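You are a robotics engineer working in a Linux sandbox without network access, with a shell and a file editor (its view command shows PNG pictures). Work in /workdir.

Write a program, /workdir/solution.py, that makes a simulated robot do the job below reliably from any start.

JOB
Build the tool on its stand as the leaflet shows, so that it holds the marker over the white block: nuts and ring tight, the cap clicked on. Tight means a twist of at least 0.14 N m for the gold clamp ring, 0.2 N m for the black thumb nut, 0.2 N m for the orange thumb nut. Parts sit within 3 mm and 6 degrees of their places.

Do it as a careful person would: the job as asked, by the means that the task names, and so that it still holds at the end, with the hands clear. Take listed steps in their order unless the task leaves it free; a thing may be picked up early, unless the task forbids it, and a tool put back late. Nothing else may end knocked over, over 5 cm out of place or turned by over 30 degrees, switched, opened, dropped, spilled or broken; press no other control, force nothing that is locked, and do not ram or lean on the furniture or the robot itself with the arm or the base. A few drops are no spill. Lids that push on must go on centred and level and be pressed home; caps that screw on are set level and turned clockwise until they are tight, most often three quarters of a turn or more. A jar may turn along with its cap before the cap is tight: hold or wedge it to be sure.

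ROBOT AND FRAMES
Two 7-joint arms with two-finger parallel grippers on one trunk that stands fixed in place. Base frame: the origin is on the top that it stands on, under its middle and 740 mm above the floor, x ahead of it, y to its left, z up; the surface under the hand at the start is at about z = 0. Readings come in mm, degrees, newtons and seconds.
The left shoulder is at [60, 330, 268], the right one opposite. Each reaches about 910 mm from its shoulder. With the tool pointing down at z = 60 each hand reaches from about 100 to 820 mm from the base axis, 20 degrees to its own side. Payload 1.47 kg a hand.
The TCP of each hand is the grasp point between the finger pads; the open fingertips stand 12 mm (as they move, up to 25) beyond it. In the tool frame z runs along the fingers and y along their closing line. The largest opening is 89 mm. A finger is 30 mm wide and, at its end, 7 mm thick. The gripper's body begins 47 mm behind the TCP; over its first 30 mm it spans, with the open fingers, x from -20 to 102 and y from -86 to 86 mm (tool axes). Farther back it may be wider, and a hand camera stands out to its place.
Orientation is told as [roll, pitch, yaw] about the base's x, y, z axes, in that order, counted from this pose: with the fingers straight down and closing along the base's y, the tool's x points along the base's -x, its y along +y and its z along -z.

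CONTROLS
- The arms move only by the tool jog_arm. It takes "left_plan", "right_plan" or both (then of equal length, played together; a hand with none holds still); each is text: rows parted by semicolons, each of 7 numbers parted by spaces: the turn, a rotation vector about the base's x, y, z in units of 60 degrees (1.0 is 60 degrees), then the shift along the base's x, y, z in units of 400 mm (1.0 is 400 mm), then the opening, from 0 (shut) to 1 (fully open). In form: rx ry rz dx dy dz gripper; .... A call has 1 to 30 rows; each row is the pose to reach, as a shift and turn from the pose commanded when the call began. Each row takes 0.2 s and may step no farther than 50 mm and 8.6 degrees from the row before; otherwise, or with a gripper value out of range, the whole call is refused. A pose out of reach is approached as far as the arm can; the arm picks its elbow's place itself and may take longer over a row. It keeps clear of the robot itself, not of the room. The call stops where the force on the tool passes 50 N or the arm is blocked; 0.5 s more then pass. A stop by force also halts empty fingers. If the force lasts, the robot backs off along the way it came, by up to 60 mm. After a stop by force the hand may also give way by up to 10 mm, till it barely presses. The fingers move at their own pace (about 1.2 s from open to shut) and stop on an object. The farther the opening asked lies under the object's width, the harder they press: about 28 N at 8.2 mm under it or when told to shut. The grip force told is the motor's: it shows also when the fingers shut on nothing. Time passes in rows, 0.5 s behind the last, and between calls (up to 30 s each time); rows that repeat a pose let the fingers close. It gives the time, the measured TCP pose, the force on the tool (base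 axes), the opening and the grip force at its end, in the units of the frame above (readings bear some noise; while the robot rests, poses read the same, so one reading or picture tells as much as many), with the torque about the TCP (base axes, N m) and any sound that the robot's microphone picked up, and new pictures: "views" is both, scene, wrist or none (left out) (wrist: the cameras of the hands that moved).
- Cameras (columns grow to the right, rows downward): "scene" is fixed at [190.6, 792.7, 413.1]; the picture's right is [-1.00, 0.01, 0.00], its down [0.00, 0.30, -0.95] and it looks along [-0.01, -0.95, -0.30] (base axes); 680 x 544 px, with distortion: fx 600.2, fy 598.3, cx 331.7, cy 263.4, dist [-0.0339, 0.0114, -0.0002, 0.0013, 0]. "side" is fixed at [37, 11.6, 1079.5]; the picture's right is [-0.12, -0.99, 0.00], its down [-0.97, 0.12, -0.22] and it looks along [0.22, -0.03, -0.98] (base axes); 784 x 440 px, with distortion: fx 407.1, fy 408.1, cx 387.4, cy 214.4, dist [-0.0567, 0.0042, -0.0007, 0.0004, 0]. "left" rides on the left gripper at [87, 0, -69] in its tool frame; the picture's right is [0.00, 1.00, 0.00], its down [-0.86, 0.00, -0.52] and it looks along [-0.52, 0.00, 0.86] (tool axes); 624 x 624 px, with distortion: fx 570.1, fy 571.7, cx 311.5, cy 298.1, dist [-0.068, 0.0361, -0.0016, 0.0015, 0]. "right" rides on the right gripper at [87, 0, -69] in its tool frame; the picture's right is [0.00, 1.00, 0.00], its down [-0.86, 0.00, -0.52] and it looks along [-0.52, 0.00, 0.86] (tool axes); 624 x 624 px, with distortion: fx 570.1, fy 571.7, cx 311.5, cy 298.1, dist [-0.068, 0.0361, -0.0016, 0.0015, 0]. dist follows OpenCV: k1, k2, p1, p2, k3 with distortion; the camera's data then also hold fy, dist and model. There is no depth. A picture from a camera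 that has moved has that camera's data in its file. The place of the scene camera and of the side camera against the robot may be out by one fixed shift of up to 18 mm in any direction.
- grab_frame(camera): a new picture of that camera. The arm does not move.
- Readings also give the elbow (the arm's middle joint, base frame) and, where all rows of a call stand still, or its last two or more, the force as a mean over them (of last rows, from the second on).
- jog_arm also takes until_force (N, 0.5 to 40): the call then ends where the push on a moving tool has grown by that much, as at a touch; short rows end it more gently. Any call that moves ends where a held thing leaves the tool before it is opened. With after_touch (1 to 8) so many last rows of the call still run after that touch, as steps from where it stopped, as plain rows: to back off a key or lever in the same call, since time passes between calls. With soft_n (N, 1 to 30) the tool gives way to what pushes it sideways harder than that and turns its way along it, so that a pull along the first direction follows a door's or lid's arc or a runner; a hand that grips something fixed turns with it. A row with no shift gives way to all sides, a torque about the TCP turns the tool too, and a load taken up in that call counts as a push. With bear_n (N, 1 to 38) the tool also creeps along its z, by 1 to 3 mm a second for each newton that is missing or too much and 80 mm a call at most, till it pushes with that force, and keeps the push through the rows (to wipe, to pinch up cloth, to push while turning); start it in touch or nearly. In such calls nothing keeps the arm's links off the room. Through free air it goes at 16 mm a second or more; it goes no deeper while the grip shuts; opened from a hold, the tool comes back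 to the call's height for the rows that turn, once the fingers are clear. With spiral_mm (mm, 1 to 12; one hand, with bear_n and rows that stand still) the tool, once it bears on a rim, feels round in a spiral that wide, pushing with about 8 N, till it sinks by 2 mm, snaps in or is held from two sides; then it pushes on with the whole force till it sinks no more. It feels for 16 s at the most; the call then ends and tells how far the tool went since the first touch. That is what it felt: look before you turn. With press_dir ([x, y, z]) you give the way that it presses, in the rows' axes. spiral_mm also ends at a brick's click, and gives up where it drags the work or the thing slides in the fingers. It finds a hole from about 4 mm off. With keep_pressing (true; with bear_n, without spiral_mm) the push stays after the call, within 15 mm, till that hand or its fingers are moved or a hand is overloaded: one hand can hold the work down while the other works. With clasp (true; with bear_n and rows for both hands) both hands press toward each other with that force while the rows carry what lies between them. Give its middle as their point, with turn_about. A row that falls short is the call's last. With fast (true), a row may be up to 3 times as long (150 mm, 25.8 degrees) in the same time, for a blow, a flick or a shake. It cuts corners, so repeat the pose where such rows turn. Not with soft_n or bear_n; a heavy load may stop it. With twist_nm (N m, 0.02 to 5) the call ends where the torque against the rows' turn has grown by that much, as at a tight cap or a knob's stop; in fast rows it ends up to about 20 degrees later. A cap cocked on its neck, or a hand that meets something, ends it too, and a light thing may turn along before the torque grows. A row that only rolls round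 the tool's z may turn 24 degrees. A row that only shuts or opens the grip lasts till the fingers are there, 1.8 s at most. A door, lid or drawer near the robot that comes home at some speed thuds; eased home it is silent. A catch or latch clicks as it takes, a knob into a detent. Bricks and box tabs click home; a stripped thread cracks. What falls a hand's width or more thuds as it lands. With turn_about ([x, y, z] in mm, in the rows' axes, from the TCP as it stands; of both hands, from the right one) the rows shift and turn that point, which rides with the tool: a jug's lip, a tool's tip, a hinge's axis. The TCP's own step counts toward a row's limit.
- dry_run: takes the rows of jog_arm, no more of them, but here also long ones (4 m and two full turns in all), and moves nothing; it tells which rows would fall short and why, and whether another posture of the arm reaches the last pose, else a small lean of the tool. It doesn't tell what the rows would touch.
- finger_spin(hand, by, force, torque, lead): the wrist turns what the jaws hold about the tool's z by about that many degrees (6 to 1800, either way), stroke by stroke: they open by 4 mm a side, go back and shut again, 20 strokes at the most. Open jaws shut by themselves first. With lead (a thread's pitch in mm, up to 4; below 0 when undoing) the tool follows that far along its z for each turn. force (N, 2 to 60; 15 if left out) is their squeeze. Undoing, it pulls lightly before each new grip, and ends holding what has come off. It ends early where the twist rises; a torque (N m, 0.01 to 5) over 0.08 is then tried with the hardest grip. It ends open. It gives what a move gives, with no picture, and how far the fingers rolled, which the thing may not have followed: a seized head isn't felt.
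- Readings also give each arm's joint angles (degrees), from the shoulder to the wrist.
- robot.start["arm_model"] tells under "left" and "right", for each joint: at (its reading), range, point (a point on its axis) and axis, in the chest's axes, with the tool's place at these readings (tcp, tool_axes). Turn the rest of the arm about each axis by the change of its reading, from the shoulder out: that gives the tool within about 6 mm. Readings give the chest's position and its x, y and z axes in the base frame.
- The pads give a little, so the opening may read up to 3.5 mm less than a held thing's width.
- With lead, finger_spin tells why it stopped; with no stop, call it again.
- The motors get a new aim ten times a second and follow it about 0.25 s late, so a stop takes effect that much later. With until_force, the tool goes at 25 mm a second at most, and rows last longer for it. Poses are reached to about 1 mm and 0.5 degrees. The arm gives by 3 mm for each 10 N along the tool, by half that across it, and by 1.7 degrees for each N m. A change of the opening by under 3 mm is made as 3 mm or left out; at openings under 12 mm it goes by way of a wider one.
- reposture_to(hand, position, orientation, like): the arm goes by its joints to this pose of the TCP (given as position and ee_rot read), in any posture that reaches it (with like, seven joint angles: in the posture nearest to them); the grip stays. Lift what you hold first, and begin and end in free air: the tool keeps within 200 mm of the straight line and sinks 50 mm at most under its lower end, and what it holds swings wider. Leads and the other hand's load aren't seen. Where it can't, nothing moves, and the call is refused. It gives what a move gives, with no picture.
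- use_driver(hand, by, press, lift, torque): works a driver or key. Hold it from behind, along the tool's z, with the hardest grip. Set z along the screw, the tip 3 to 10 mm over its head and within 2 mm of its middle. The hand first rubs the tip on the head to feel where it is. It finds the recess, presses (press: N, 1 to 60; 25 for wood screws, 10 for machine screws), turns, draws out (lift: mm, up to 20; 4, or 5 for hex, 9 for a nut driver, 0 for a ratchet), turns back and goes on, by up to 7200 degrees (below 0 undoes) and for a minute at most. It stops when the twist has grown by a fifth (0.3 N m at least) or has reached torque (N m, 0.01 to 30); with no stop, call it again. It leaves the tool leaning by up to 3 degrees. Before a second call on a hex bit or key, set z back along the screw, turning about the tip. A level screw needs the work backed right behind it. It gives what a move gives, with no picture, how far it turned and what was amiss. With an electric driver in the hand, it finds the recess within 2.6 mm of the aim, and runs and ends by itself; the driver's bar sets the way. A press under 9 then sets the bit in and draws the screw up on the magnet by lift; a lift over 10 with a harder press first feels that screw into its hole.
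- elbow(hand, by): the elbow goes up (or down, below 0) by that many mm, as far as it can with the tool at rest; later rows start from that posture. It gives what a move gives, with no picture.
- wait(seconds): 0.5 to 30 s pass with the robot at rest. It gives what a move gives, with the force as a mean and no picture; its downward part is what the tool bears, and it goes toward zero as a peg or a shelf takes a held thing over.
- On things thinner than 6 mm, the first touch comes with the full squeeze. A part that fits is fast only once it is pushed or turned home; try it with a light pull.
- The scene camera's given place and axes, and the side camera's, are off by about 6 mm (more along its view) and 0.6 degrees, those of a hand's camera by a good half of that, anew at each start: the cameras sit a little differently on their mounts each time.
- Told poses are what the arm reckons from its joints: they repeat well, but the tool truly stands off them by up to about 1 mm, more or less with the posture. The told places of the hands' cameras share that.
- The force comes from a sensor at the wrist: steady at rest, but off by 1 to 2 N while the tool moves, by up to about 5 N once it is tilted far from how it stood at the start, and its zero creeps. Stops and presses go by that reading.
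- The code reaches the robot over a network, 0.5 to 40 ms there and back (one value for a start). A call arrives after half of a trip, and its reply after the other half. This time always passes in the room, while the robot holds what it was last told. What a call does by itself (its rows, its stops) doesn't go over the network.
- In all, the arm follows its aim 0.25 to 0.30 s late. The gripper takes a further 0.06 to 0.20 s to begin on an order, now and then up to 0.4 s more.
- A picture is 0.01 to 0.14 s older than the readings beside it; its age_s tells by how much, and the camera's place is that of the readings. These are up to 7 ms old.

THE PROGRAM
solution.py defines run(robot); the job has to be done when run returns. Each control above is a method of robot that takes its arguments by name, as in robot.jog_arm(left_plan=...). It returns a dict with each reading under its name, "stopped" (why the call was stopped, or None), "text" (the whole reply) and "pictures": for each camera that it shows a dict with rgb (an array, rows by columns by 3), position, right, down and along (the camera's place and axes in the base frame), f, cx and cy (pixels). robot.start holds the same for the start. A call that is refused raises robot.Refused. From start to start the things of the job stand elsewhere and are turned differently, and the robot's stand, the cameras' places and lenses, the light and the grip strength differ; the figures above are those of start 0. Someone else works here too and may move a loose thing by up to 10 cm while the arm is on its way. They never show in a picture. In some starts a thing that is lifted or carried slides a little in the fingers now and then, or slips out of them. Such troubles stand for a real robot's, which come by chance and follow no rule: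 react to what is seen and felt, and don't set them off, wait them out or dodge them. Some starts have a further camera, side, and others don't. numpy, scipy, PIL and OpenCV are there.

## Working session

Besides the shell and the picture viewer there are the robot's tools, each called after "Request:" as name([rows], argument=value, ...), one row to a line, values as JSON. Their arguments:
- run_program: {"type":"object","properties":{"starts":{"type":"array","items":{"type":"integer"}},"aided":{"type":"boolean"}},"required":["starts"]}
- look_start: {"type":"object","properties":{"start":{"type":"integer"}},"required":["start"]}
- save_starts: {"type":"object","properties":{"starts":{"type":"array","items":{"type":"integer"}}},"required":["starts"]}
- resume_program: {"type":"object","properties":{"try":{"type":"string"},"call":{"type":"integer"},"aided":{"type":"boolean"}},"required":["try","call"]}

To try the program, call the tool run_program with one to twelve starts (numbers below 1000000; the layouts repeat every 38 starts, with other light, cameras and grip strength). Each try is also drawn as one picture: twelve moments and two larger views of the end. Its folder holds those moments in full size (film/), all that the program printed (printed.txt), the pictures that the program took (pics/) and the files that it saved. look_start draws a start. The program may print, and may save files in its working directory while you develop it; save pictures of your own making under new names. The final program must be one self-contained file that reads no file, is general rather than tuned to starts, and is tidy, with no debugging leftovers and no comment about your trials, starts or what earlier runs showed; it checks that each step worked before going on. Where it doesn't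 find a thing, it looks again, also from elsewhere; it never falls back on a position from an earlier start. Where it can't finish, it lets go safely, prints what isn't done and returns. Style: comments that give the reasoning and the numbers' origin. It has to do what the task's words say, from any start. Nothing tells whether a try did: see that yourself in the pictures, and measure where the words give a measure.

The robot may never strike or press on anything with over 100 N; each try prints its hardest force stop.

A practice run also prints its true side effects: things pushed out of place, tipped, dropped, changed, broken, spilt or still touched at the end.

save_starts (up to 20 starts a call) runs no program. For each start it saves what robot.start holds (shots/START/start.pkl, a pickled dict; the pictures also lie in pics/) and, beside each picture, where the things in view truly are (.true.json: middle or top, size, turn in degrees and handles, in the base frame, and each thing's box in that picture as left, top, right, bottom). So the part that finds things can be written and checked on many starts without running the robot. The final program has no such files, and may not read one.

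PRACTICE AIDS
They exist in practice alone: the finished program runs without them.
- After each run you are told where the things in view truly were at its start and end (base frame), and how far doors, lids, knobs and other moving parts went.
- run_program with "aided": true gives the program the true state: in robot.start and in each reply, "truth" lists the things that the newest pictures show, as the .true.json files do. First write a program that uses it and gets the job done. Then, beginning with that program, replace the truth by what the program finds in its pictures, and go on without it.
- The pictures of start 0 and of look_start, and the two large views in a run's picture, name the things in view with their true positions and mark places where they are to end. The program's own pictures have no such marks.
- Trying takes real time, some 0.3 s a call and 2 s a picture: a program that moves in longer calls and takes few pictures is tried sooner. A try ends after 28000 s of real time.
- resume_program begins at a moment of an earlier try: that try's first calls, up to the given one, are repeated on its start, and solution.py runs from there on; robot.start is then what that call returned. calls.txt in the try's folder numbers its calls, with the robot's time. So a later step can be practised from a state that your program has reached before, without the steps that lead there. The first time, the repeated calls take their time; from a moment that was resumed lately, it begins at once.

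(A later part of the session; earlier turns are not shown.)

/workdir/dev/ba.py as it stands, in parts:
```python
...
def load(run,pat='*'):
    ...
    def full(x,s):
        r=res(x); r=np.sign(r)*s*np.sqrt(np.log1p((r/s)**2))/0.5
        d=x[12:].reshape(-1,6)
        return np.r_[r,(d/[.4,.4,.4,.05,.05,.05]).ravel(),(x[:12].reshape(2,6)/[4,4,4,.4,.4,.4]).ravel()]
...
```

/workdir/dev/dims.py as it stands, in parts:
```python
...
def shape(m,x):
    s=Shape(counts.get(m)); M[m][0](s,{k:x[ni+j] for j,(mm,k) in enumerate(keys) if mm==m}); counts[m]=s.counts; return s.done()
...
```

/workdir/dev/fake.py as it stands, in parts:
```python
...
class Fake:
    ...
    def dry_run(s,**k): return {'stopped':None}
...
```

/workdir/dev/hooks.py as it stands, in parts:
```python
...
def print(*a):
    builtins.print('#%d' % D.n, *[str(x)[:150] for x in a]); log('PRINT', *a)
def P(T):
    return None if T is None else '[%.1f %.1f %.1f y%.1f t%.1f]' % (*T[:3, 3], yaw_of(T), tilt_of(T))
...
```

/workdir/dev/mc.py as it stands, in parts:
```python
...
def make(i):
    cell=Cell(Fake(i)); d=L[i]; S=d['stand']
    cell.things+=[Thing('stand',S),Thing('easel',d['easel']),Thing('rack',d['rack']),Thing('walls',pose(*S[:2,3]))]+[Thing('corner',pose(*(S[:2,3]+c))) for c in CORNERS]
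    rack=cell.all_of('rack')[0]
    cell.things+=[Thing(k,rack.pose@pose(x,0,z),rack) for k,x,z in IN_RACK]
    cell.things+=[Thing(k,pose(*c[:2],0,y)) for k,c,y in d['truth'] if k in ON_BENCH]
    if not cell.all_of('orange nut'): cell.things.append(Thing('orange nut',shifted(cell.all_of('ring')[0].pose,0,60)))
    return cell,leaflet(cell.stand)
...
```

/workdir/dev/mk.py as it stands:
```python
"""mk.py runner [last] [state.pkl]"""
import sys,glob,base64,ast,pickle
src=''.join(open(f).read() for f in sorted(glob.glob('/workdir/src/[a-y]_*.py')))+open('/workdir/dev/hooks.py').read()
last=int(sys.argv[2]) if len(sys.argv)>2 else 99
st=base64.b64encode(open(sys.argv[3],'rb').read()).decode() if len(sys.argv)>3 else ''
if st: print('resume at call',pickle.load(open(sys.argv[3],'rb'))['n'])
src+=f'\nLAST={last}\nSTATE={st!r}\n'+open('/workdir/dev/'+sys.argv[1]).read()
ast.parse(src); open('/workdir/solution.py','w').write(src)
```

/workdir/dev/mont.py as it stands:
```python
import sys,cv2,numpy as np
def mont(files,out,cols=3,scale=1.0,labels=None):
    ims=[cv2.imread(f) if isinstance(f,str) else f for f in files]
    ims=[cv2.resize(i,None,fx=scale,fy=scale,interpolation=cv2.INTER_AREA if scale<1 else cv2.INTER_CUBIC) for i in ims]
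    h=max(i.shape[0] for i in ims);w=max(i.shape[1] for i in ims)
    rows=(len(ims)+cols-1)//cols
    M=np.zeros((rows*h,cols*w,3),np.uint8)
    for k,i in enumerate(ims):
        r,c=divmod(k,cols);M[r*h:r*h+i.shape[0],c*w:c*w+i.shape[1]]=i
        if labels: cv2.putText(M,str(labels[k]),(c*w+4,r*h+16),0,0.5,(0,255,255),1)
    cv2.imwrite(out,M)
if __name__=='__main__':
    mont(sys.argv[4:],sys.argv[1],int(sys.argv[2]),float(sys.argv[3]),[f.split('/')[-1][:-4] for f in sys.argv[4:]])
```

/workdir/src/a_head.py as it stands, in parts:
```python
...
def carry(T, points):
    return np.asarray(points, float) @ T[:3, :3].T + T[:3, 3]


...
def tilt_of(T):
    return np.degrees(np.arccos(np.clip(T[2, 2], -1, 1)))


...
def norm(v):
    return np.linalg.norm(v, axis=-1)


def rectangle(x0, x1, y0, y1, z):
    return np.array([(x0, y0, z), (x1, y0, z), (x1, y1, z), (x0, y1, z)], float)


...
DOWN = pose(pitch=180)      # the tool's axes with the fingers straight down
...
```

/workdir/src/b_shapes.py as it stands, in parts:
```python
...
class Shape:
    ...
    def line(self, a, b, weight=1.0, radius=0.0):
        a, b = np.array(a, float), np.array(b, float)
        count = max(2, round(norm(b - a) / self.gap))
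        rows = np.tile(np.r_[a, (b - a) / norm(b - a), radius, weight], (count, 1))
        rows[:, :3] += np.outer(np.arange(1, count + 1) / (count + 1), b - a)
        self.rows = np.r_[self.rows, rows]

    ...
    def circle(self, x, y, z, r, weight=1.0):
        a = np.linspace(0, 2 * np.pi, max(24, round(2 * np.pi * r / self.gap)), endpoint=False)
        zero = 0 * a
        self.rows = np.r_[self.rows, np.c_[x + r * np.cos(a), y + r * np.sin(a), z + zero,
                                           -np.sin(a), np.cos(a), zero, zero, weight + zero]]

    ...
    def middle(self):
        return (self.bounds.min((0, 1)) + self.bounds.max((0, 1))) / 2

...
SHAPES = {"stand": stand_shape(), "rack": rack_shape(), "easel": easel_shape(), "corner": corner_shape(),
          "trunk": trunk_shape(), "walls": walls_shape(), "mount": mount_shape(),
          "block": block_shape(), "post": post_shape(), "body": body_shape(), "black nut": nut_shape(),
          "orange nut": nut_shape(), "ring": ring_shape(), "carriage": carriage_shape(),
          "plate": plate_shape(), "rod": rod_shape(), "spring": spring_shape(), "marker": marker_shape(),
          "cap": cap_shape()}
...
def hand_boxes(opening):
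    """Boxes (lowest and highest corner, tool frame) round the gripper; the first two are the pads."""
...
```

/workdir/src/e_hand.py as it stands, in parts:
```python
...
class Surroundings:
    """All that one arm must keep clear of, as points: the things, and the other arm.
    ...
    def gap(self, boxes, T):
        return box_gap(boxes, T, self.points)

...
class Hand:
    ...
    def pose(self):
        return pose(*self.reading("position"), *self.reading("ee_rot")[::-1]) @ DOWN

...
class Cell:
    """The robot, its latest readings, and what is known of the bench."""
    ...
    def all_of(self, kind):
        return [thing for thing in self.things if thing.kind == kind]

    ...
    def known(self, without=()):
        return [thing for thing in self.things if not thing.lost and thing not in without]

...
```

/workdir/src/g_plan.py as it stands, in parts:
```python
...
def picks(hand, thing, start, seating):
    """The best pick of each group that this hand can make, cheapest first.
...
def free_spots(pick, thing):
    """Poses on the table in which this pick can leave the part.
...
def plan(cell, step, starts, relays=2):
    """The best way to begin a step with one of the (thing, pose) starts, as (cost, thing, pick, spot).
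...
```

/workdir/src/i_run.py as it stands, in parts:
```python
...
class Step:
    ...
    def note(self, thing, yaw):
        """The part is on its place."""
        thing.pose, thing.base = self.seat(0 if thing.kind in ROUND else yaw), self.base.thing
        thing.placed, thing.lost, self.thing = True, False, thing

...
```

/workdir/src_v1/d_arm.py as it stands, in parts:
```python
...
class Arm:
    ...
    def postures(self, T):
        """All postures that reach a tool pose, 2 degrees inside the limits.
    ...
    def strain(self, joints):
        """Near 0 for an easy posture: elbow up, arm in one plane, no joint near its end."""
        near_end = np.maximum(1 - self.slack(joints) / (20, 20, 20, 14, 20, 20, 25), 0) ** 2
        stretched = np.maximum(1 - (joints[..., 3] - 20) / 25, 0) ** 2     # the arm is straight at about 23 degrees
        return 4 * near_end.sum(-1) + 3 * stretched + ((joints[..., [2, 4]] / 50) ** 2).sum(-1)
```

View /workdir/runs/031_start11/film.png

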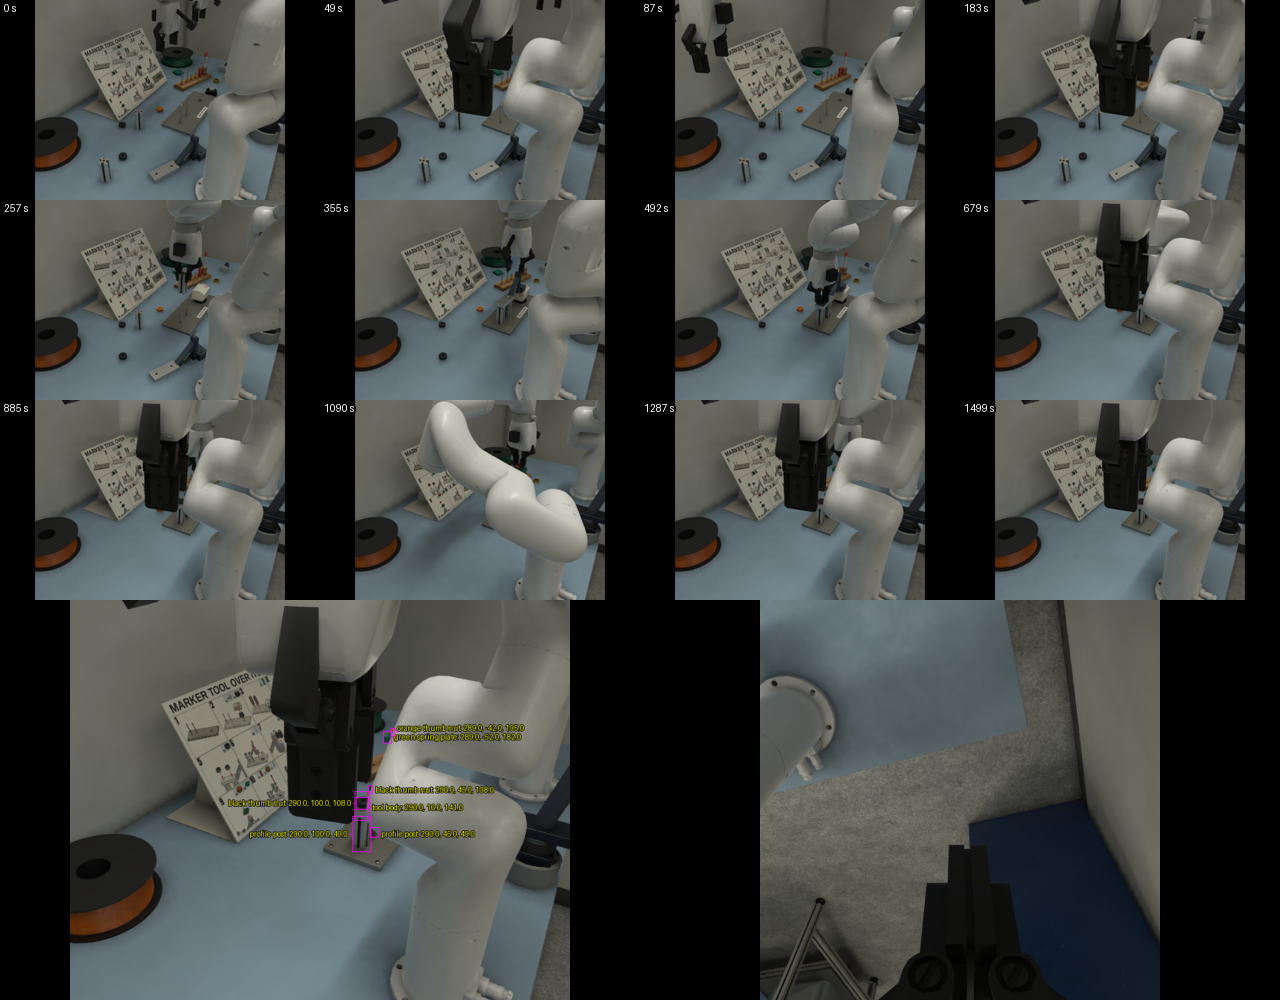

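```bash
cd /workdir; grep -h "out of reach, app" runs/031_start12/log.txt runs/031_start13/log.txt | sed 's/ F \[.*\] w/ w/' | cut -c1-520; grep -h "PLAN" runs/031_start12/log.txt runs/031_start13/log.txt | grep "block\|carriage"| cut -c1-170; grep -h "dry" runs/*/log.txt | cut -c1-300 | head -5; grep -c . /tmp/mc_d.txt; sed -n 19,38p /tmp/mc_n.txt | grep -o "N [0-9]*\|[a-z]* [^|]*\(NO\|LOOP\|1[1-9]\.\)[^|]*" | tr '\n' ';'
```

```text
  #104 t205/241 jog r 4  [179.7, -277.9, 69.1] [0.1, -44.9, -94.4] w 71.7 0.0 right hand out of reach, approached as far as the arm can: row 3 (row 3: the arm would meet the robot's body; short by 8.0 mm and 0.0 degrees)
  #112 t217/252 jog r 4  [180.1, -277.6, 69.3] [0.1, 45.0, 85.8] w 71.7 0.1 right hand out of reach, approached as far as the arm can: row 3 (row 3: the arm would meet the robot's body; short by 8.0 mm and 0.0 degrees)
  #120 t229/263 jog r 4  [180.1, -277.4, 70.1] [-0.1, -44.9, -94.1] w 71.7 0.0 right hand out of reach, approached as far as the arm can: row 3 (row 3: the arm would meet the robot's body; short by 10.0 mm and 0.0 degrees)
  #130 t242/274 jog r 4  [170.7, -397.8, 87.5] [-0.1, -45.2, 86.1] w 71.7 0.0 right hand out of reach, approached as far as the arm can: row 2 (row 2: the arm would meet the robot's body; short by 5.0 mm and 0.0 degrees)
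  #139 t254/285 jog r 4  [180.0, -277.8, 68.2] [0.1, 45.2, 86.1] w 71.7 0.0 right hand out of reach, approached as far as the arm can: row 3 (row 3: the arm would meet the robot's body; short by 7.0 mm and 0.0 degrees)
  #147 t267/295 jog r 4  [179.9, -277.2, 69.3] [-0.1, -45.0, -93.8] w 71.7 0.0 right hand out of reach, approached as far as the arm can: row 3 (row 3: the arm would meet the robot's body; short by 8.0 mm and 0.0 degrees)
  #160 t288/313 jog l 4  [180.3, -277.0, 71.4] [-0.1, -44.9, -93.5] w 69.9 0.0 left hand out of reach, approached as far as the arm can: row 3 (row 3: the arm would meet the robot's body; short by 11.0 mm and 0.0 degrees)
  #171 t307/328 jog r 4  [172.2, -396.1, 85.2] [0.2, 45.0, -93.5] w 71.7 0.1 right hand out of reach, approached as far as the arm can: row 3 (row 3: the arm would meet the robot's body; short by 32.0 mm and 0.0 degrees)
  #180 t322/340 jog r 4  [180.0, -277.2, 69.7] [0.1, 45.3, 86.1] w 71.7 0.1 right hand out of reach, approached as far as the arm can: row 3 (row 3: the arm would meet the robot's body; short by 8.0 mm and 0.0 degrees)
  #189 t334/350 jog r 4  [171.5, -396.7, 85.8] [0.1, -45.1, 86.1] w 71.7 0.1 right hand out of reach, approached as far as the arm can: row 2 (row 2: the arm would meet the robot's body; short by 4.0 mm and 0.0 degrees)
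  #488 t844/1017 jog l 4  [136.1, 213.1, 116.8] [0.0, -0.1, -153.6] w 63.6 0.0 left hand out of reach, approached as far as the arm can: row 2 (row 2: the arm would meet the robot's body; short by 24.0 mm and 0.0 degrees)
  #501 t862/1033 jog l 4  [137.0, 212.2, 158.4] [-0.1, 0.2, 26.1] w 63.6 0.0 left hand out of reach, approached as far as the arm can: row 1 (row 1: the arm would meet the robot's body; short by 32.0 mm and 0.0 degrees)
  #512 t879/1047 jog l 4  [136.3, 214.4, 155.8] [0.2, 0.1, -153.8] w 63.6 0.1 left hand out of reach, approached as far as the arm can: row 1 (row 1: the arm would meet the robot's body; short by 31.0 mm and 0.0 degrees)
  #525 t903/1074 jog l 4  [137.0, 212.0, 158.8] [-0.1, 0.2, 26.1] w 63.6 0.1 left hand out of reach, approached as far as the arm can: row 1 (row 1: the arm would meet the robot's body; short by 32.0 mm and 0.0 degrees)
  #536 t920/1090 jog l 4  [136.2, 213.4, 117.0] [-0.1, 0.0, -153.5] w 63.6 0.1 left hand out of reach, approached as far as the arm can: row 2 (row 2: the arm would meet the robot's body; short by 24.0 mm and 0.0 degrees)
  #549 t944/1116 jog l 4  [137.1, 212.2, 158.7] [0.0, -0.1, 26.3] w 63.6 0.0 left hand out of reach, approached as far as the arm can: row 1 (row 1: the arm would meet the robot's body; short by 32.0 mm and 0.0 degrees)
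  PLAN block cost 10.8 (1.4s) right pick 6.4 pitch -45 graze False open 70 thing [176.5 -327.8 -0.0 y-94.8 t0.0] spot [320.0 -384.8 0.0 y120.0 t0.0]
  PLAN block cost 11.3 (1.7s) right pick 7.3 pitch 45 graze False open 70 thing [175.9 -329.6 -0.0 y-94.2 t0.0] spot [420.0 135.2 0.0 y120.0 t0.0]
  PLAN block cost 12.4 (1.6s) right pick 7.9 pitch -45 graze False open 70 thing [176.5 -329.2 -0.0 y-94.0 t0.0] spot [320.0 -384.8 0.0 y120.0 t0.0]
  PLAN block cost 13.1 (1.8s) right pick 8.7 pitch -45 graze False open 70 thing [175.9 -329.9 -0.0 y-94.1 t0.0] spot [320.0 -384.8 0.0 y-60.0 t0.0]
  PLAN block cost 12.8 (1.8s) right pick 8.7 pitch 45 graze False open 70 thing [175.6 -328.0 -0.0 y-94.0 t0.0] spot [420.0 135.2 0.0 y120.0 t0.0]
  PLAN block cost 13.9 (2.5s) right pick 9.4 pitch -45 graze False open 70 thing [176.7 -329.0 -0.0 y-93.9 t0.0] spot [320.0 -384.8 0.0 y120.0 t0.0]
  PLAN block cost 13.0 (1.2s) left pick 8.9 pitch -45 graze False open 70 thing [176.0 -329.5 -0.0 y-94.1 t0.0] spot [420.0 135.2 0.0 y-120.0 t0.0]
  PLAN block cost 13.0 (1.6s) right pick 8.9 pitch 45 graze False open 70 thing [177.5 -330.9 -0.0 y-93.3 t0.0] spot [420.0 135.2 0.0 y-60.0 t0.0]
  PLAN block cost 14.3 (1.7s) right pick 10.2 pitch 45 graze False open 70 thing [175.6 -327.5 -0.0 y-93.8 t0.0] spot [420.0 135.2 0.0 y120.0 t0.0]
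  PLAN block cost 14.8 (1.8s) right pick 10.3 pitch -45 graze False open 70 thing [176.4 -329.0 -0.0 y-93.8 t0.0] spot [320.0 -384.8 0.0 y-60.0 t0.0]
  PLAN block cost 0.0 (0.2s) right pick 0.0 pitch 0 graze False open 70 thing [299.1 -46.2 -0.0 y-135.8 t0.0] spot None
  PLAN carriage cost 10.8 (0.3s) left pick 10.1 pitch 0 graze False open 64 thing [117.7 204.6 -0.0 y-153.5 t0.0] spot None
  PLAN carriage cost 12.1 (0.6s) left pick 11.4 pitch 0 graze False open 64 thing [117.2 203.4 -0.0 y-153.7 t0.0] spot None
  PLAN carriage cost 12.4 (0.5s) left pick 11.7 pitch 0 graze False open 64 thing [117.2 204.7 -0.0 y-153.7 t0.0] spot None
  PLAN carriage cost 12.5 (0.6s) left pick 7.8 pitch 45 graze False open 64 thing [117.6 203.4 -0.0 y-153.7 t0.0] spot [220.1 -64.5 0.0 y-30.0 t0.0]
  PLAN carriage cost 13.5 (0.6s) left pick 8.8 pitch -45 graze False open 64 thing [117.6 203.4 -0.0 y-153.7 t0.0] spot [220.1 -64.5 0.0 y-60.0 t0.0]
  PLAN carriage cost 13.6 (0.6s) left pick 12.9 pitch 0 graze False open 64 thing [117.6 203.4 -0.0 y-153.7 t0.0] spot None
  PLAN carriage cost 13.8 (0.5s) left pick 13.1 pitch 0 graze False open 64 thing [117.2 204.4 -0.0 y-153.7 t0.0] spot None
  PLAN carriage cost 14.0 (0.6s) left pick 9.4 pitch 45 graze False open 64 thing [117.6 203.6 -0.0 y-153.7 t0.0] spot [220.1 -64.5 0.0 y-30.0 t0.0]
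  PLAN carriage cost 15.0 (0.5s) left pick 10.3 pitch -45 graze False open 64 thing [117.6 203.6 -0.0 y-153.7 t0.0] spot [220.1 -64.5 0.0 y-60.0 t0.0]
  PLAN carriage cost 15.1 (0.6s) left pick 14.4 pitch 0 graze False open 64 thing [117.6 203.6 -0.0 y-153.7 t0.0] spot None
646
N 18;N 19; bod NONE(0s) ;N 20;N 21;N 22; pos l11.4 ;N 23;N 24;N 25;N 26;N 27;N 28;N 29;N 30;N 31;N 32;N 33;N 34; bla l11.3,Tl1.2:45,U0.0 ;N 35;N 36;N 37;
```

```bash
cd /workdir; cat > dev/e11.py <<'E'

def run(robot):
    cell = Cell(robot); rng = np.random.default_rng(0); out = []; t0 = time.time()
    hand = cell.hands[0]
    while time.time() - t0 < 280:
        c = [(60, 330), (60, 330), (60, 330), (60, -330), (0, 0)][rng.integers(5)]
        r, a = rng.uniform(90, 220), np.radians(rng.uniform(-110, 110))
        lean = rng.choice([0, 0, 15, 30, 45]); way = rng.uniform(0, 360)
        T = pose(c[0] + r * np.cos(a), c[1] + r * np.sin(a), rng.uniform(15, 90), way, lean) @ pose(yaw=rng.uniform(0, 360)) @ DOWN
        around = Surroundings(hand, later=True); around.points = carry(pose(), SHAPES['trunk'].skin)
        if around.gap(hand_boxes(60), T) < 2 or not len(hand.arm.postures(T)): continue
        try: r = robot.dry_run(**hand.plan([(T, 60)]))
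        except robot.Refused as e: r = {'text': 'REFUSED ' + str(e)}
        out.append((T, r['text'], {k: v for k, v in r.items() if k not in ('text', 'pictures')}))
    pickle.dump(out, open('dry.pkl', 'wb')); print(len(out))
E
python dev/mk.py e11.py 99; python - <<'E'
import re,collections
rows=[l.split() for l in open('/tmp/mc_d.txt')]
by=collections.defaultdict(list)
for l in open('/tmp/mc_d.txt'):
    m=re.match(r'D (\d+) (\d+) ([a-z ]+) (\[.*\]) (.*)',l); by[m[3]].append((m[1],m[2],m[4],m[5]))
for k,v in by.items():
    bad=[x for x in v if 'NONE' in x[3] or 'LOOP' in x[3]]
    hard=[x for x in v if x not in bad and float(re.match(r'[lr]([\d.]+)',x[3])[1])>12]
    print(k,len(v),'bad',len(bad),'hard',len(hard),'relays',sum(len(x[3].split())>1 for x in v))
    for x in bad[:9]: print('    ',*x)
E
```

```text
mount 38 bad 0 hard 0 relays 9
block 38 bad 0 hard 0 relays 4
post 76 bad 2 hard 2 relays 15
     5 3 [504.4 -133.1 12.4 y63.4 t90.0] NONE(4s)
     22 3 [115.1 284.8 27.8 y-161.9 t101.7] NONE(4s)
body 38 bad 1 hard 1 relays 1
     19 4 [120.1 31.3 0.0 y-103.1 t0.0] NONE(0s)
black nut 76 bad 19 hard 7 relays 29
     0 6 [412.4 -174.7 14.3 y-40.0 t180.0] NONE(1s)
     1 5 [492.9 152.8 14.3 y-34.9 t180.0] NONE(2s)
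     5 5 [356.9 112.8 12.9 y178.9 t90.0] NONE(0s)
     9 5 [396.4 -189.0 14.3 y73.9 t180.0] NONE(1s)
     9 6 [-9.6 129.0 14.3 y137.8 t180.0] NONE(2s)
     10 6 [357.8 34.4 14.3 y6.4 t180.0] NONE(2s)
     12 6 [368.2 42.0 14.3 y-156.8 t180.0] NONE(2s)
     13 5 [261.4 548.3 14.3 y-137.9 t180.0] NONE(1s)
     13 6 [240.5 549.5 14.3 y99.6 t180.0] NONE(1s)
rod 76 bad 14 hard 5 relays 4
     1 7 [422.8 26.2 3.0 y-14.0 t90.0] NONE(1s)
     8 7 [465.9 -230.3 3.0 y90.0 t90.0] NONE(1s)
     9 7 [362.3 -299.4 39.7 y152.4 t111.9] NONE(6s)
     11 8 [432.6 -271.5 18.7 y68.2 t90.0] NONE(1s)
     12 8 [428.7 -167.1 23.0 y-56.3 t90.0] NONE(1s)
     15 7 [366.2 -410.6 23.0 y123.7 t90.0] NONE(1s)
     23 7 [371.3 -67.5 34.3 y158.6 t108.7] NONE(7s)
     23 8 [465.2 -78.7 3.0 y179.4 t90.0] NONE(1s)
     26 7 [278.8 -60.0 14.8 y-17.7 t83.6] NONE(3s)
carriage 38 bad 1 hard 1 relays 6
     2 9 [112.1 43.1 0.0 y-54.3 t0.0] NONE(0s)
spring 76 bad 22 hard 12 relays 6
     0 10 [476.6 -296.5 7.0 y141.0 t56.6] NONE(4s)
     0 11 [427.6 -290.4 25.2 y-156.0 t90.0] NONE(2s)
     4 10 [387.6 46.4 18.5 y-116.7 t75.0] NONE(3s)
     5 10 [455.9 -387.4 25.2 y129.8 t90.0] NONE(2s)
     7 11 [468.8 -463.7 5.9 y-130.3 t65.2] NONE(5s)
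     10 11 [451.6 -548.4 25.1 y134.4 t74.9] NONE(2s)
     11 10 [369.0 -256.6 26.2 y71.0 t99.0] NONE(2s)
     11 11 [332.0 -297.0 5.2 y45.0 t90.0] NONE(2s)
     12 10 [399.0 -209.4 25.8 y7.3 t66.8] NONE(2s)
plate 38 bad 0 hard 0 relays 6
orange nut 38 bad 14 hard 6 relays 13
     1 13 [248.9 341.1 14.3 y3.9 t180.0] NONE(2s)
     5 13 [501.9 286.1 14.3 y-13.0 t180.0] NONE(1s)
     6 13 [390.6 290.2 14.3 y-178.1 t180.0] NONE(1s)
     9 13 [323.1 137.5 14.3 y-64.5 t180.0] NONE(1s)
     12 13 [401.0 424.6 14.3 y82.4 t180.0] NONE(1s)
     13 13 [450.5 240.3 14.3 y55.6 t180.0] NONE(1s)
     15 13 [234.7 104.0 14.3 y-12.6 t180.0] NONE(1s)
     16 13 [245.2 333.7 14.3 y-128.2 t180.0] NONE(1s)
     19 13 [144.2 75.4 14.3 y-21.8 t180.0] NONE(1s)
marker 38 bad 11 hard 13 relays 12
     4 14 [294.1 -73.4 26.1 y-14.0 t90.0] NONE(1s)
     8 14 [447.8 -288.5 6.1 y-97.1 t90.0] NONE(1s)
     10 14 [394.6 -669.5 6.1 y90.0 t90.0] NONE(1s)
     15 14 [339.0 -550.2 6.1 y71.6 t90.0] NONE(2s)
     18 14 [374.9 -321.6 6.1 y71.6 t90.0] NONE(2s)
     24 14 [340.5 -334.0 35.6 y126.0 t101.4] NONE(1s)
     27 14 [472.2 -412.8 35.8 y15.4 t99.8] NONE(2s)
     29 14 [496.6 -151.0 13.8 y109.2 t79.8] NONE(2s)
     30 14 [460.5 -614.5 26.1 y161.6 t90.0] NONE(1s)
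ring 38 bad 0 hard 11 relays 22
cap 38 bad 7 hard 10 relays 6
     0 16 [459.2 -430.5 32.7 y46.5 t105.6] NONE(1s)
     3 16 [485.3 -266.1 21.2 y-108.6 t79.2] NONE(1s)
     9 16 [351.3 -425.1 27.7 y-123.7 t90.0] NONE(2s)
     29 16 [428.6 -72.5 35.7 y-4.8 t90.0] NONE(1s)
     30 16 [375.8 -571.8 41.3 y159.6 t106.3] NONE(1s)
     31 16 [426.4 -165.3 27.7 y116.6 t90.0] NONE(1s)
     37 16 [388.9 -284.9 27.7 y135.0 t90.0] NONE(1s)
```

Request:
run_program(starts=[12])

```text
start 12: the program ran to its end; ended at 23 s after 683 calls; force stops 0; side effects: none; picture: runs/032_start12/film.png
truly, at the start (base frame, mm): block mount middle [70.0, -169.0, 17.0], turned -22.0 degrees; white sample block middle [176.0, -328.0, 21.0], turned -94.0 degrees; profile post middle [437.0, 285.0, 38.0], turned -77.0 degrees; profile post middle [253.0, 409.0, 38.0], turned 95.0 degrees; tool body middle [226.0, 278.0, 54.0], turned 176.0 degrees; guide rod middle [418.0, -126.0, 52.0], turned -90.0 degrees; coil spring middle [420.0, -200.0, 37.0], turned -90.0 degrees; guide rod middle [418.0, -166.0, 52.0], turned -90.0 degrees; coil spring middle [420.0, -235.0, 37.0], turned -90.0 degrees; marker carriage middle [546.0, -183.0, 18.0], turned -104.0 degrees; green spring plate middle [431.0, -39.0, 6.0], turned 141.0 degrees; tracing marker middle [420.0, -310.0, 84.0], turned -90.0 degrees; black thumb nut middle [147.0, 203.0, 8.0], turned 81.0 degrees; black thumb nut middle [403.0, 50.0, 8.0], turned 4.0 degrees; orange thumb nut middle [410.0, 383.0, 8.0], turned 127.0 degrees; gold clamp ring middle [287.0, -265.0, 8.0], turned -136.0 degrees
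truly, at the end (base frame, mm): block mount middle [70.0, -169.0, 17.0], turned -22.0 degrees; white sample block middle [176.0, -328.0, 21.0], turned -94.0 degrees; profile post middle [437.0, 285.0, 38.0], turned -77.0 degrees; profile post middle [253.0, 409.0, 38.0], turned 95.0 degrees; tool body middle [226.0, 278.0, 54.0], turned 176.0 degrees; guide rod middle [418.0, -126.0, 52.0], turned -90.0 degrees; coil spring middle [420.0, -200.0, 37.0], turned -90.0 degrees; guide rod middle [418.0, -166.0, 52.0], turned -90.0 degrees; coil spring middle [420.0, -235.0, 37.0], turned -90.0 degrees; marker carriage middle [546.0, -183.0, 18.0], turned -104.0 degrees; green spring plate middle [431.0, -39.0, 6.0], turned 141.0 degrees; tracing marker middle [420.0, -310.0, 84.0], turned -90.0 degrees; black thumb nut middle [147.0, 203.0, 8.0], turned 81.0 degrees; black thumb nut middle [403.0, 50.0, 8.0], turned 4.0 degrees; orange thumb nut middle [410.0, 383.0, 8.0], turned 127.0 degrees; gold clamp ring middle [287.0, -265.0, 8.0], turned -136.0 degrees
#0 683
```

```bash
cd /workdir; python - <<'E'
import pickle,re,collections,numpy as np
D=pickle.load(open('runs/032_start12/dry.pkl','rb'))
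c=collections.Counter(re.sub(r'-?\d+\.?\d*','#',t) for T,t,r in D)
for k,n in c.most_common(14): print(n,k[:420].replace('\n',' // '))
print(D[0][2].keys())
for T,t,r in D[:3]: print(t,r)
E
```

```text
285 every row is in reach
187 left hand would fall short: row # (row #: joint #, # at its end (# is at the shoulder); short by # mm and # degrees; another posture of the arm reaches the last pose)
48 left hand would fall short: row # (row #: joint #, # at its end (# is at the shoulder); short by # mm and # degrees; no clear posture reaches the last pose from here; it does with the tool turned by [#, #, #] degrees about the base axes)
47 left hand would fall short: row # (row #: the arm would meet the robot's body; short by # mm and # degrees; another posture of the arm reaches the last pose)
39 left hand would fall short: row # (row #: the arm would meet the robot's body; short by # mm and # degrees; no clear posture reaches the last pose from here; it does with the tool turned by [#, #, #] degrees about the base axes)
21 left hand would fall short: row # (row #: the arm would meet the robot's body; short by # mm and # degrees; no clear posture reaches the last pose from here)
20 left hand would fall short: row # (row #: joint # at its end (# is at the shoulder); short by # mm and # degrees; another posture of the arm reaches the last pose)
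10 left hand would fall short: row # (row #: joint #, # at its end (# is at the shoulder); short by # mm and # degrees; no clear posture reaches the last pose from here)
7 left hand would fall short: row # (row #: the arm would meet the other arm; short by # mm and # degrees; another posture of the arm reaches the last pose)
7 left hand would fall short: row # (row #: joint # at its end (# is at the shoulder); short by # mm and # degrees; no clear posture reaches the last pose from here; it does with the tool turned by [#, #, #] degrees about the base axes)
4 left hand would fall short: row # (row #: joint #, #, # at its end (# is at the shoulder); short by # mm and # degrees; another posture of the arm reaches the last pose)
3 left hand would fall short: row # (row #: joint #, #, # at its end (# is at the shoulder); short by # mm and # degrees; no clear posture reaches the last pose from here; it does with the tool turned by [#, #, #] degrees about the base axes)
2 left hand would fall short: row # (row #: joint # at its end (# is at the shoulder); short by # mm and # degrees; no clear posture reaches the last pose from here)
2 left hand would fall short: row # (row #: the arm would meet the other arm; short by # mm and # degrees; no clear posture reaches the last pose from here; it does with the tool turned by [#, #, #] degrees about the base axes)
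dict_keys(['stopped', 'every row is in reach'])
every row is in reach {'stopped': None, 'every row is in reach': ''}
every row is in reach {'stopped': None, 'every row is in reach': ''}
left hand would fall short: row 1 (row 1: joint 2, 7 at its end (1 is at the shoulder); short by 214.0 mm and 53.0 degrees; no clear posture reaches the last pose from here; it does with the tool turned by [1.0, 11.0, -10.0] degrees about the base axes) {'stopped': None, 'left hand would fall short': 'row 1 (row 1: joint 2, 7 at its end (1 is at the shoulder); short by 214.0 mm and 53.0 degrees; no clear posture reaches the last pose from here; it does with the tool turned by [1.0, 11.0, -10.0] degrees about the base axes)'}
```

```bash
cd /workdir; cat > dev/t19.py <<'E'
from fake import *
from scipy.optimize import differential_evolution
D=pickle.load(open('runs/032_start12/dry.pkl','rb'))
TT=np.array([d[0] for d in D]); ok=np.array([('every row' in d[1]) or ('another posture' in d[1]) for d in D])
im=np.full((420,1260,3),255,np.uint8)
for g,c in enumerate([(60,330),(60,-330),(0,0)]):
    for T,o in zip(TT,ok):
        d=T[:2,3]-c
        if norm(d)>225 or min(range(3),key=lambda k:norm(T[:2,3]-[(60,330),(60,-330),(0,0)][k]))!=g: continue
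        if T[2,2]>-.999: continue
        p=np.array([g*420+120+d[0]*.95,210-d[1]*.95]); q=p+T[:2,0]*(1,-1)*14
        col=(0,160,0) if o else (0,0,255)
        cv2.circle(im,p.astype(int),3,col,-1); cv2.line(im,p.astype(int),q.astype(int),col,1)
    for r in (49,100,150,200): cv2.circle(im,(g*420+120,210),int(r*.95),(160,160,160),1)
cv2.imwrite('view/a.png',im)
print(ok.mean())
E
python dev/t19.py
```

```text
0.8052708638360175
```

View /workdir/view/a.png

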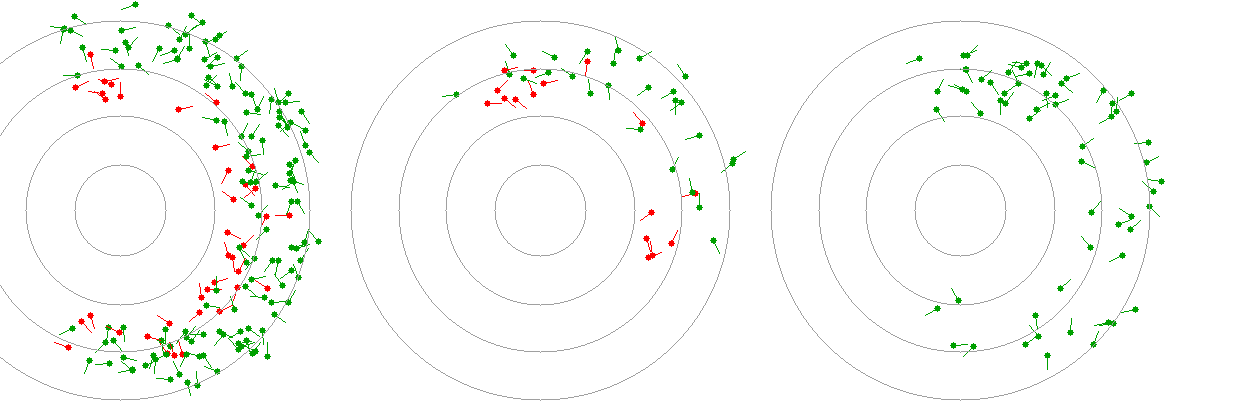

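```bash
cd /workdir; cat > dev/t20.py <<'E'
from fake import *
from scipy.optimize import differential_evolution
D=pickle.load(open('runs/032_start12/dry.pkl','rb'))
TT=np.array([d[0] for d in D]); ok=np.array([('every row' in d[1]) or ('another posture' in d[1]) for d in D])
col=np.where(TT[:,1,3]>0,330,-330); near=np.hypot(TT[:,0,3]-60,TT[:,1,3]-col)<225
TT,ok,col=TT[near],ok[near],col[near]; own=col>0; print(len(ok),ok.sum())
def dist(p,z1=300):
    w=TT[:,:3,:3]@np.array(p,float)+TT[:,:3,3]
    return norm(np.c_[w[:,0]-60,w[:,1]-col,np.maximum(w[:,2]-z1,0)])
feats={f'ax{b}':dist((0,0,-b)) for b in (-10,30,60,90,120,150,180,210,240,270)}
feats['cam']=dist((90,0,-80)); feats['stalk']=dist((55,0,-105)); feats['box']=dist((-43,0,-100)); feats['palm']=np.minimum(dist((0,60,-60)),dist((0,-60,-60))); feats['fing']=np.minimum(dist((0,45,0)),dist((0,-45,0)))
for k,f in feats.items(): print(k,'min ok own',np.sort(f[ok&own])[:4].round(),'other',np.sort(f[ok&~own])[:3].round(),'explains',(f[~ok]<f[ok].min()).sum(),'of',(~ok).sum())
expl=np.any([f<f[ok].min() for f in feats.values()],0); print('unexplained',(~ok&~expl).sum())
arm=Cell(Fake(12)).hands[0].arm
for i in np.nonzero(~ok&~expl)[0][:40]:
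    Q=arm.postures(TT[i]); print(own[i],{k:int(f[i]) for k,f in feats.items() if k in('ax30','ax120','ax210','cam','box','palm')},len(Q),arm.strain(Q).min().round(1),end=' || ' if i%2 else '\n')
E
python dev/t20.py
```

```text
621 488
ax-10 min ok own [90. 90. 93. 95.] other [109. 132. 133.] explains 8 of 133
ax30 min ok own [105. 106. 115. 116.] other [133. 136. 137.] explains 5 of 133
ax60 min ok own [118. 119. 124. 124.] other [133. 136. 140.] explains 16 of 133
ax90 min ok own [124. 125. 127. 129.] other [133. 136. 137.] explains 26 of 133
ax120 min ok own [124. 125. 125. 128.] other [130. 133. 136.] explains 26 of 133
ax150 min ok own [121. 124. 125. 126.] other [124. 133. 136.] explains 17 of 133
ax180 min ok own [117. 124. 125. 127.] other [119. 133. 135.] explains 7 of 133
ax210 min ok own [114. 118. 124. 125.] other [116. 123. 131.] explains 5 of 133
ax240 min ok own [111. 113. 124. 125.] other [111. 115. 127.] explains 5 of 133
ax270 min ok own [106. 115. 119. 124.] other [101. 116. 125.] explains 5 of 133
cam min ok own [84. 85. 86. 86.] other [88. 90. 90.] explains 19 of 133
stalk min ok own [101. 108. 108. 109.] other [103. 108. 117.] explains 11 of 133
box min ok own [81. 82. 88. 89.] other [100. 103. 107.] explains 10 of 133
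palm min ok own [91. 91. 94. 94.] other [91. 92. 96.] explains 59 of 133
fing min ok own [94. 94. 96. 96.] other [103. 104. 104.] explains 57 of 133
unexplained 24
False {'ax30': 148, 'ax120': 156, 'ax210': 167, 'cam': 83, 'box': 193, 'palm': 136} 27 0.0
True {'ax30': 152, 'ax120': 152, 'ax210': 152, 'cam': 170, 'box': 161, 'palm': 92} 54 7.7 || True {'ax30': 178, 'ax120': 178, 'ax210': 178, 'cam': 89, 'box': 221, 'palm': 186} 56 7.1 || True {'ax30': 149, 'ax120': 149, 'ax210': 149, 'cam': 200, 'box': 139, 'palm': 96} 55 8.1
True {'ax30': 124, 'ax120': 124, 'ax210': 124, 'cam': 199, 'box': 98, 'palm': 94} 50 9.3
True {'ax30': 148, 'ax120': 148, 'ax210': 148, 'cam': 194, 'box': 141, 'palm': 92} 55 8.1 || True {'ax30': 185, 'ax120': 150, 'ax210': 123, 'cam': 161, 'box': 177, 'palm': 120} 48 10.1 || True {'ax30': 206, 'ax120': 162, 'ax210': 135, 'cam': 213, 'box': 165, 'palm': 146} 72 4.8 || True {'ax30': 184, 'ax120': 160, 'ax210': 147, 'cam': 217, 'box': 152, 'palm': 121} 55 6.7 || True {'ax30': 147, 'ax120': 147, 'ax210': 147, 'cam': 130, 'box': 172, 'palm': 99} 60 8.3 || False {'ax30': 151, 'ax120': 151, 'ax210': 151, 'cam': 172, 'box': 159, 'palm': 91} 57 0.0 || False {'ax30': 125, 'ax120': 125, 'ax210': 125, 'cam': 197, 'box': 100, 'palm': 91} 26 0.3
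True {'ax30': 123, 'ax120': 132, 'ax210': 166, 'cam': 204, 'box': 89, 'palm': 97} 67 4.9 || True {'ax30': 143, 'ax120': 164, 'ax210': 186, 'cam': 142, 'box': 182, 'palm': 101} 71 4.9 || True {'ax30': 136, 'ax120': 142, 'ax210': 172, 'cam': 207, 'box': 105, 'palm': 97} 70 5.2
True {'ax30': 154, 'ax120': 154, 'ax210': 154, 'cam': 142, 'box': 177, 'palm': 103} 60 7.8 || True {'ax30': 172, 'ax120': 158, 'ax210': 146, 'cam': 91, 'box': 199, 'palm': 152} 60 7.0 || True {'ax30': 208, 'ax120': 190, 'ax210': 174, 'cam': 183, 'box': 215, 'palm': 149} 54 6.1 || True {'ax30': 157, 'ax120': 160, 'ax210': 187, 'cam': 165, 'box': 159, 'palm': 96} 69 3.1
True {'ax30': 170, 'ax120': 139, 'ax210': 118, 'cam': 190, 'box': 140, 'palm': 103} 44 10.3 || True {'ax30': 163, 'ax120': 148, 'ax210': 135, 'cam': 150, 'box': 168, 'palm': 104} 46 8.8 || True {'ax30': 175, 'ax120': 175, 'ax210': 175, 'cam': 85, 'box': 218, 'palm': 182} 56 7.2 || True {'ax30': 154, 'ax120': 154, 'ax210': 154, 'cam': 179, 'box': 160, 'palm': 94} 51 7.9 || False {'ax30': 153, 'ax120': 170, 'ax210': 206, 'cam': 84, 'box': 202, 'palm': 131} 51 0.6
```

```bash
cd /workdir; cat >> dev/t20.py <<'E'
print()
def gap(T,c,boxes):
    local=carry(inverse(T),[(60,c,z) for z in range(0,320,6)])
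    o=np.maximum(boxes[:,None,0]-local,local-boxes[:,None,1]).clip(0); return norm(o).min(1)
for op in (30,60,88.8):
    G=np.array([gap(T,c,hand_boxes(op)) for T,c in zip(TT,col)]); g=G.min(1)
    print(op,'ok min',np.sort(g[ok])[:6].round(),'bad top',np.sort(g[~ok])[::-1][:24].round())
    print('   ',[(t,int((g[ok]<t).sum()),int((g[~ok]>=t).sum())) for t in range(60,105,5)])
    print('   per box',np.sort(G[ok],0)[1].round())
E
python dev/t20.py | tail -9
```

```text
30 ok min [54. 56. 59. 59. 61. 61.] bad top [107.  92.  92.  89.  89.  86.  86.  86.  85.  84.  84.  83.  82.  82.  81.  80.  79.  77.  77.  77.  75.  75.  75.  75.]
    [(60, 4, 81), (65, 12, 53), (70, 31, 39), (75, 53, 23), (80, 76, 16), (85, 99, 9), (90, 123, 3), (95, 144, 1), (100, 169, 1)]
   per box [73. 73. 82. 82. 87. 85. 82. 81. 71. 64. 67. 87. 56.]
60 ok min [54. 56. 59. 59. 61. 61.] bad top [107.  84.  84.  82.  81.  79.  78.  77.  77.  77.  77.  77.  75.  75.  75.  74.  73.  70.  69.  69.  69.  69.  69.  68.]
    [(60, 4, 58), (65, 12, 34), (70, 31, 18), (75, 58, 13), (80, 87, 5), (85, 111, 1), (90, 142, 1), (95, 166, 1), (100, 186, 1)]
   per box [77. 76. 82. 80. 83. 85. 74. 72. 71. 64. 67. 87. 56.]
88.8 ok min [54. 56. 59. 59. 61. 61.] bad top [107.  82.  78.  77.  76.  74.  74.  73.  73.  71.  71.  68.  67.  67.  67.  67.  67.  66.  66.  66.  66.  65.  64.  63.]
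    [(60, 4, 44), (65, 15, 21), (70, 41, 11), (75, 70, 5), (80, 104, 2), (85, 133, 1), (90, 157, 1), (95, 177, 1), (100, 203, 1)]
   per box [77. 77. 80. 84. 77. 78. 68. 64. 71. 64. 67. 87. 56.]
```

```bash
cd /workdir; cat > dev/t21.py <<'E'
from mc import *
def case(i,k,seed=0):
    cell,steps=make(i)
    for step in steps[:k]: step.note([t for t in cell.all_of(step.kind) if not t.placed][0],0)
    step=steps[k]; thing=[t for t in cell.all_of(step.kind) if not t.placed][0]
    thing.pose,thing.base=pickle.load(open(f'/tmp/mc_{i}_{k}_{seed}.pkl','rb')),None
    return cell,step,thing
if __name__=='__main__':
    cell,step,thing=case(*map(int,sys.argv[1:3])); print(P(thing.pose))
    for h in cell.hands:
        ps=picks(h,thing,thing.pose,False); print(h.side,[(round(p.cost,1),p.pitch) for p in ps[:12]])
        for p in ps[:4]: print('   ',[P(T) for T in itertools.islice(free_spots(p,thing),2)])
E
python dev/t21.py 13 13; python dev/t21.py 1 13; grep "nut\|ring" /tmp/mc_d.txt | grep "t180\|t90" | grep -v spring | cut -d' ' -f2- | sed 's/\[.* t/t/' | tr '\n' ';' | cut -c1-2500
```

```text
[450.5 240.3 14.3 y55.6 t180.0]
left [(np.float64(1.4), 180), (np.float64(2.3), -165), (np.float64(3.7), 165), (np.float64(4.8), -150), (np.float64(5.2), 150)]
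    []
    []
    []
    []
right [(np.float64(1.3), 180), (np.float64(1.9), -165), (np.float64(2.7), 165), (np.float64(3.1), -150), (np.float64(4.3), 150)]
    []
    []
    []
    []
[248.9 341.1 14.3 y3.9 t180.0]
left [(np.float64(2.6), 150), (np.float64(2.9), -150), (np.float64(3.4), 165), (np.float64(3.7), -165), (np.float64(9.5), 180)]
    []
    []
    []
    []
right [(np.float64(12.6), 165)]
    []
0 6 black nut t180.0] NONE(1s);0 13 orange nut t90.0] l16.6/-120(42s) l8.8/60(19s) r0.7;0 15 ring t90.0] r13.8/75(14s) l6.4/60 l0.8;1 5 black nut t180.0] NONE(2s);1 13 orange nut t180.0] NONE(2s);1 15 ring t90.0] r9.0/60(12s) r0.8;2 13 orange nut t90.0] l9.8/-30 l0.7;3 5 black nut t90.0] r8.2/60(13s) r1.7;3 6 black nut t90.0] l16.6/75(8s) l1.2;3 15 ring t180.0] r14.8/-120(23s) l7.0/60(19s) r0.8;4 15 ring t180.0] r16.7/-120(49s) l7.0/60(9s) l0.8;5 5 black nut t90.0] NONE(0s);5 13 orange nut t180.0] NONE(1s);6 13 orange nut t180.0] NONE(1s);6 15 ring t90.0] r12.9/-45(21s) l0.8;7 15 ring t90.0] r11.9/-90(82s) r6.6/60(10s) r1.0;8 6 black nut t90.0] l18.9/-120(42s) l10.8/-45(16s) l1.2;9 5 black nut t180.0] NONE(1s);9 6 black nut t180.0] NONE(2s);9 13 orange nut t180.0] NONE(1s);9 15 ring t90.0] r6.2/60(8s) r0.9;10 6 black nut t180.0] NONE(2s);10 13 orange nut t90.0] r17.1/120(22s) l8.3/60(17s) r0.7;10 15 ring t180.0] r17.5/-120(20s) l9.6/60(17s) r0.8;11 5 black nut t90.0] l6.7/60 r0.6;12 5 black nut t90.0] l9.7/60 r0.6;12 6 black nut t180.0] NONE(2s);12 13 orange nut t180.0] NONE(1s);12 15 ring t90.0] r7.8/60 l2.2;13 5 black nut t180.0] NONE(1s);13 6 black nut t180.0] NONE(1s);13 13 orange nut t180.0] NONE(1s);13 15 ring t90.0] r13.1/-90(18s) l8.1/-45(15s) l0.8;14 6 black nut t90.0] l12.5/-45(8s) l1.2;15 6 black nut t180.0] NONE(1s);15 13 orange nut t180.0] NONE(1s);16 13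 orange nut t180.0] NONE(1s);16 15 ring t90.0] r11.2/-90(39s) r6.6/60(14s) l0.8;18 5 black nut t90.0] l8.7/60(11s) r0.6;18 6 black nut t90.0] l7.4/60 l1.2;19 5 black nut t90.0] r11.6/60 l3.1;19 6 black nut t90.0] l7.2/60 r1.2;19 13 orange nut t180.0] NONE(1s);20 5 black nut t90.0] l7.0/60 l0.6;21 5 black nut t180.0] NONE(1s);21 13 orange nut t90.0] l8.3/60(10s) r0.7;22 15 ring t90.0] r12.7/90(18s) r8.0/60(10s) r0.8;23 5 black nut t180.0] NONE(1s);23 6 black nut t180.0] NONE(2s);23 15 ring t180.0] r15.6/-120(20s) l7.1/60(16s) l0.8;24 5 black nut t180.0] NONE(1s);24 6 black nut t90.0] l15.2/60(12s) l1.2;24 13 orange nut t180.0] NONE(2s);25 13 orange nut t90.0] r6.8/60 r0.7;26 13 orange nut t180.0] NONE(1s);26 15 ring t180.0] r15.0/-120(19s) l6.9/-45(16s) r0.8;27 6 black nut t90.0] l13.8/-90(64s) l8.8/60(16s) r1.2;27 13 orange nut t180.0] NONE(1s);27 15 ring t180.0] r20.1/-120(33s) l10.3/60 r0.8;28 5 black nut t180.0] NONE(1s);28 6 black nut t90.0] r8.5/60(15s) l1.2;29 6 black nut t180.0] NONE(2s);29 13 orange nut t90.0] r12.9/105(36s) l7.2/60(10s) l0.7;30 13 orange nut t90.0] l13.2/-60(22s) r6.4/
```

```bash
cd /workdir; cat > dev/t22.py <<'E'
from t21 import *
from mont import mont
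import re
ims=[];lab=[]
for l in open(sys.argv[1]):
    g=re.match(r'D (\d+) (\d+) ([a-z ]+) (\[.*\]) (.*)',l)
    if ('NONE' in g[5] or 'LOOP' in g[5]) and g[3] in sys.argv[2].split(','):
        cell,step,thing=case(int(g[1]),int(g[2]),int(os.environ.get('SEED',0))); im=np.full((220,220,3),255,np.uint8); c=thing.middle
        for t in sorted(cell.known(),key=lambda t:(t is thing,t.middle[2])):
            for sk in t.shape.skins:
                p=carry(t.pose,sk); h=cv2.convexHull(((p[:,:2]-c[:2])*(1,-1)+110).astype(np.int32)); v=int(max(230-p[:,2].max()*1.6,0))
                cv2.fillConvexPoly(im,h,(0,0,255) if t is thing else (v,v,v))
        n=sum(len(picks(h,thing,thing.pose,False)) for h in cell.hands)
        cv2.rectangle(im,(0,0),(219,219),(255,0,0)); ims.append(im); lab.append(f'{g[1]} {g[2]} z{c[2]:.0f} t{tilt_of(thing.pose):.0f} n{n}')
mont(ims[:40],'/workdir/view/a.png',8,1,lab)
E
python dev/t22.py /tmp/mc_d.txt rod,marker,cap,post
```

```text
(no output)
```

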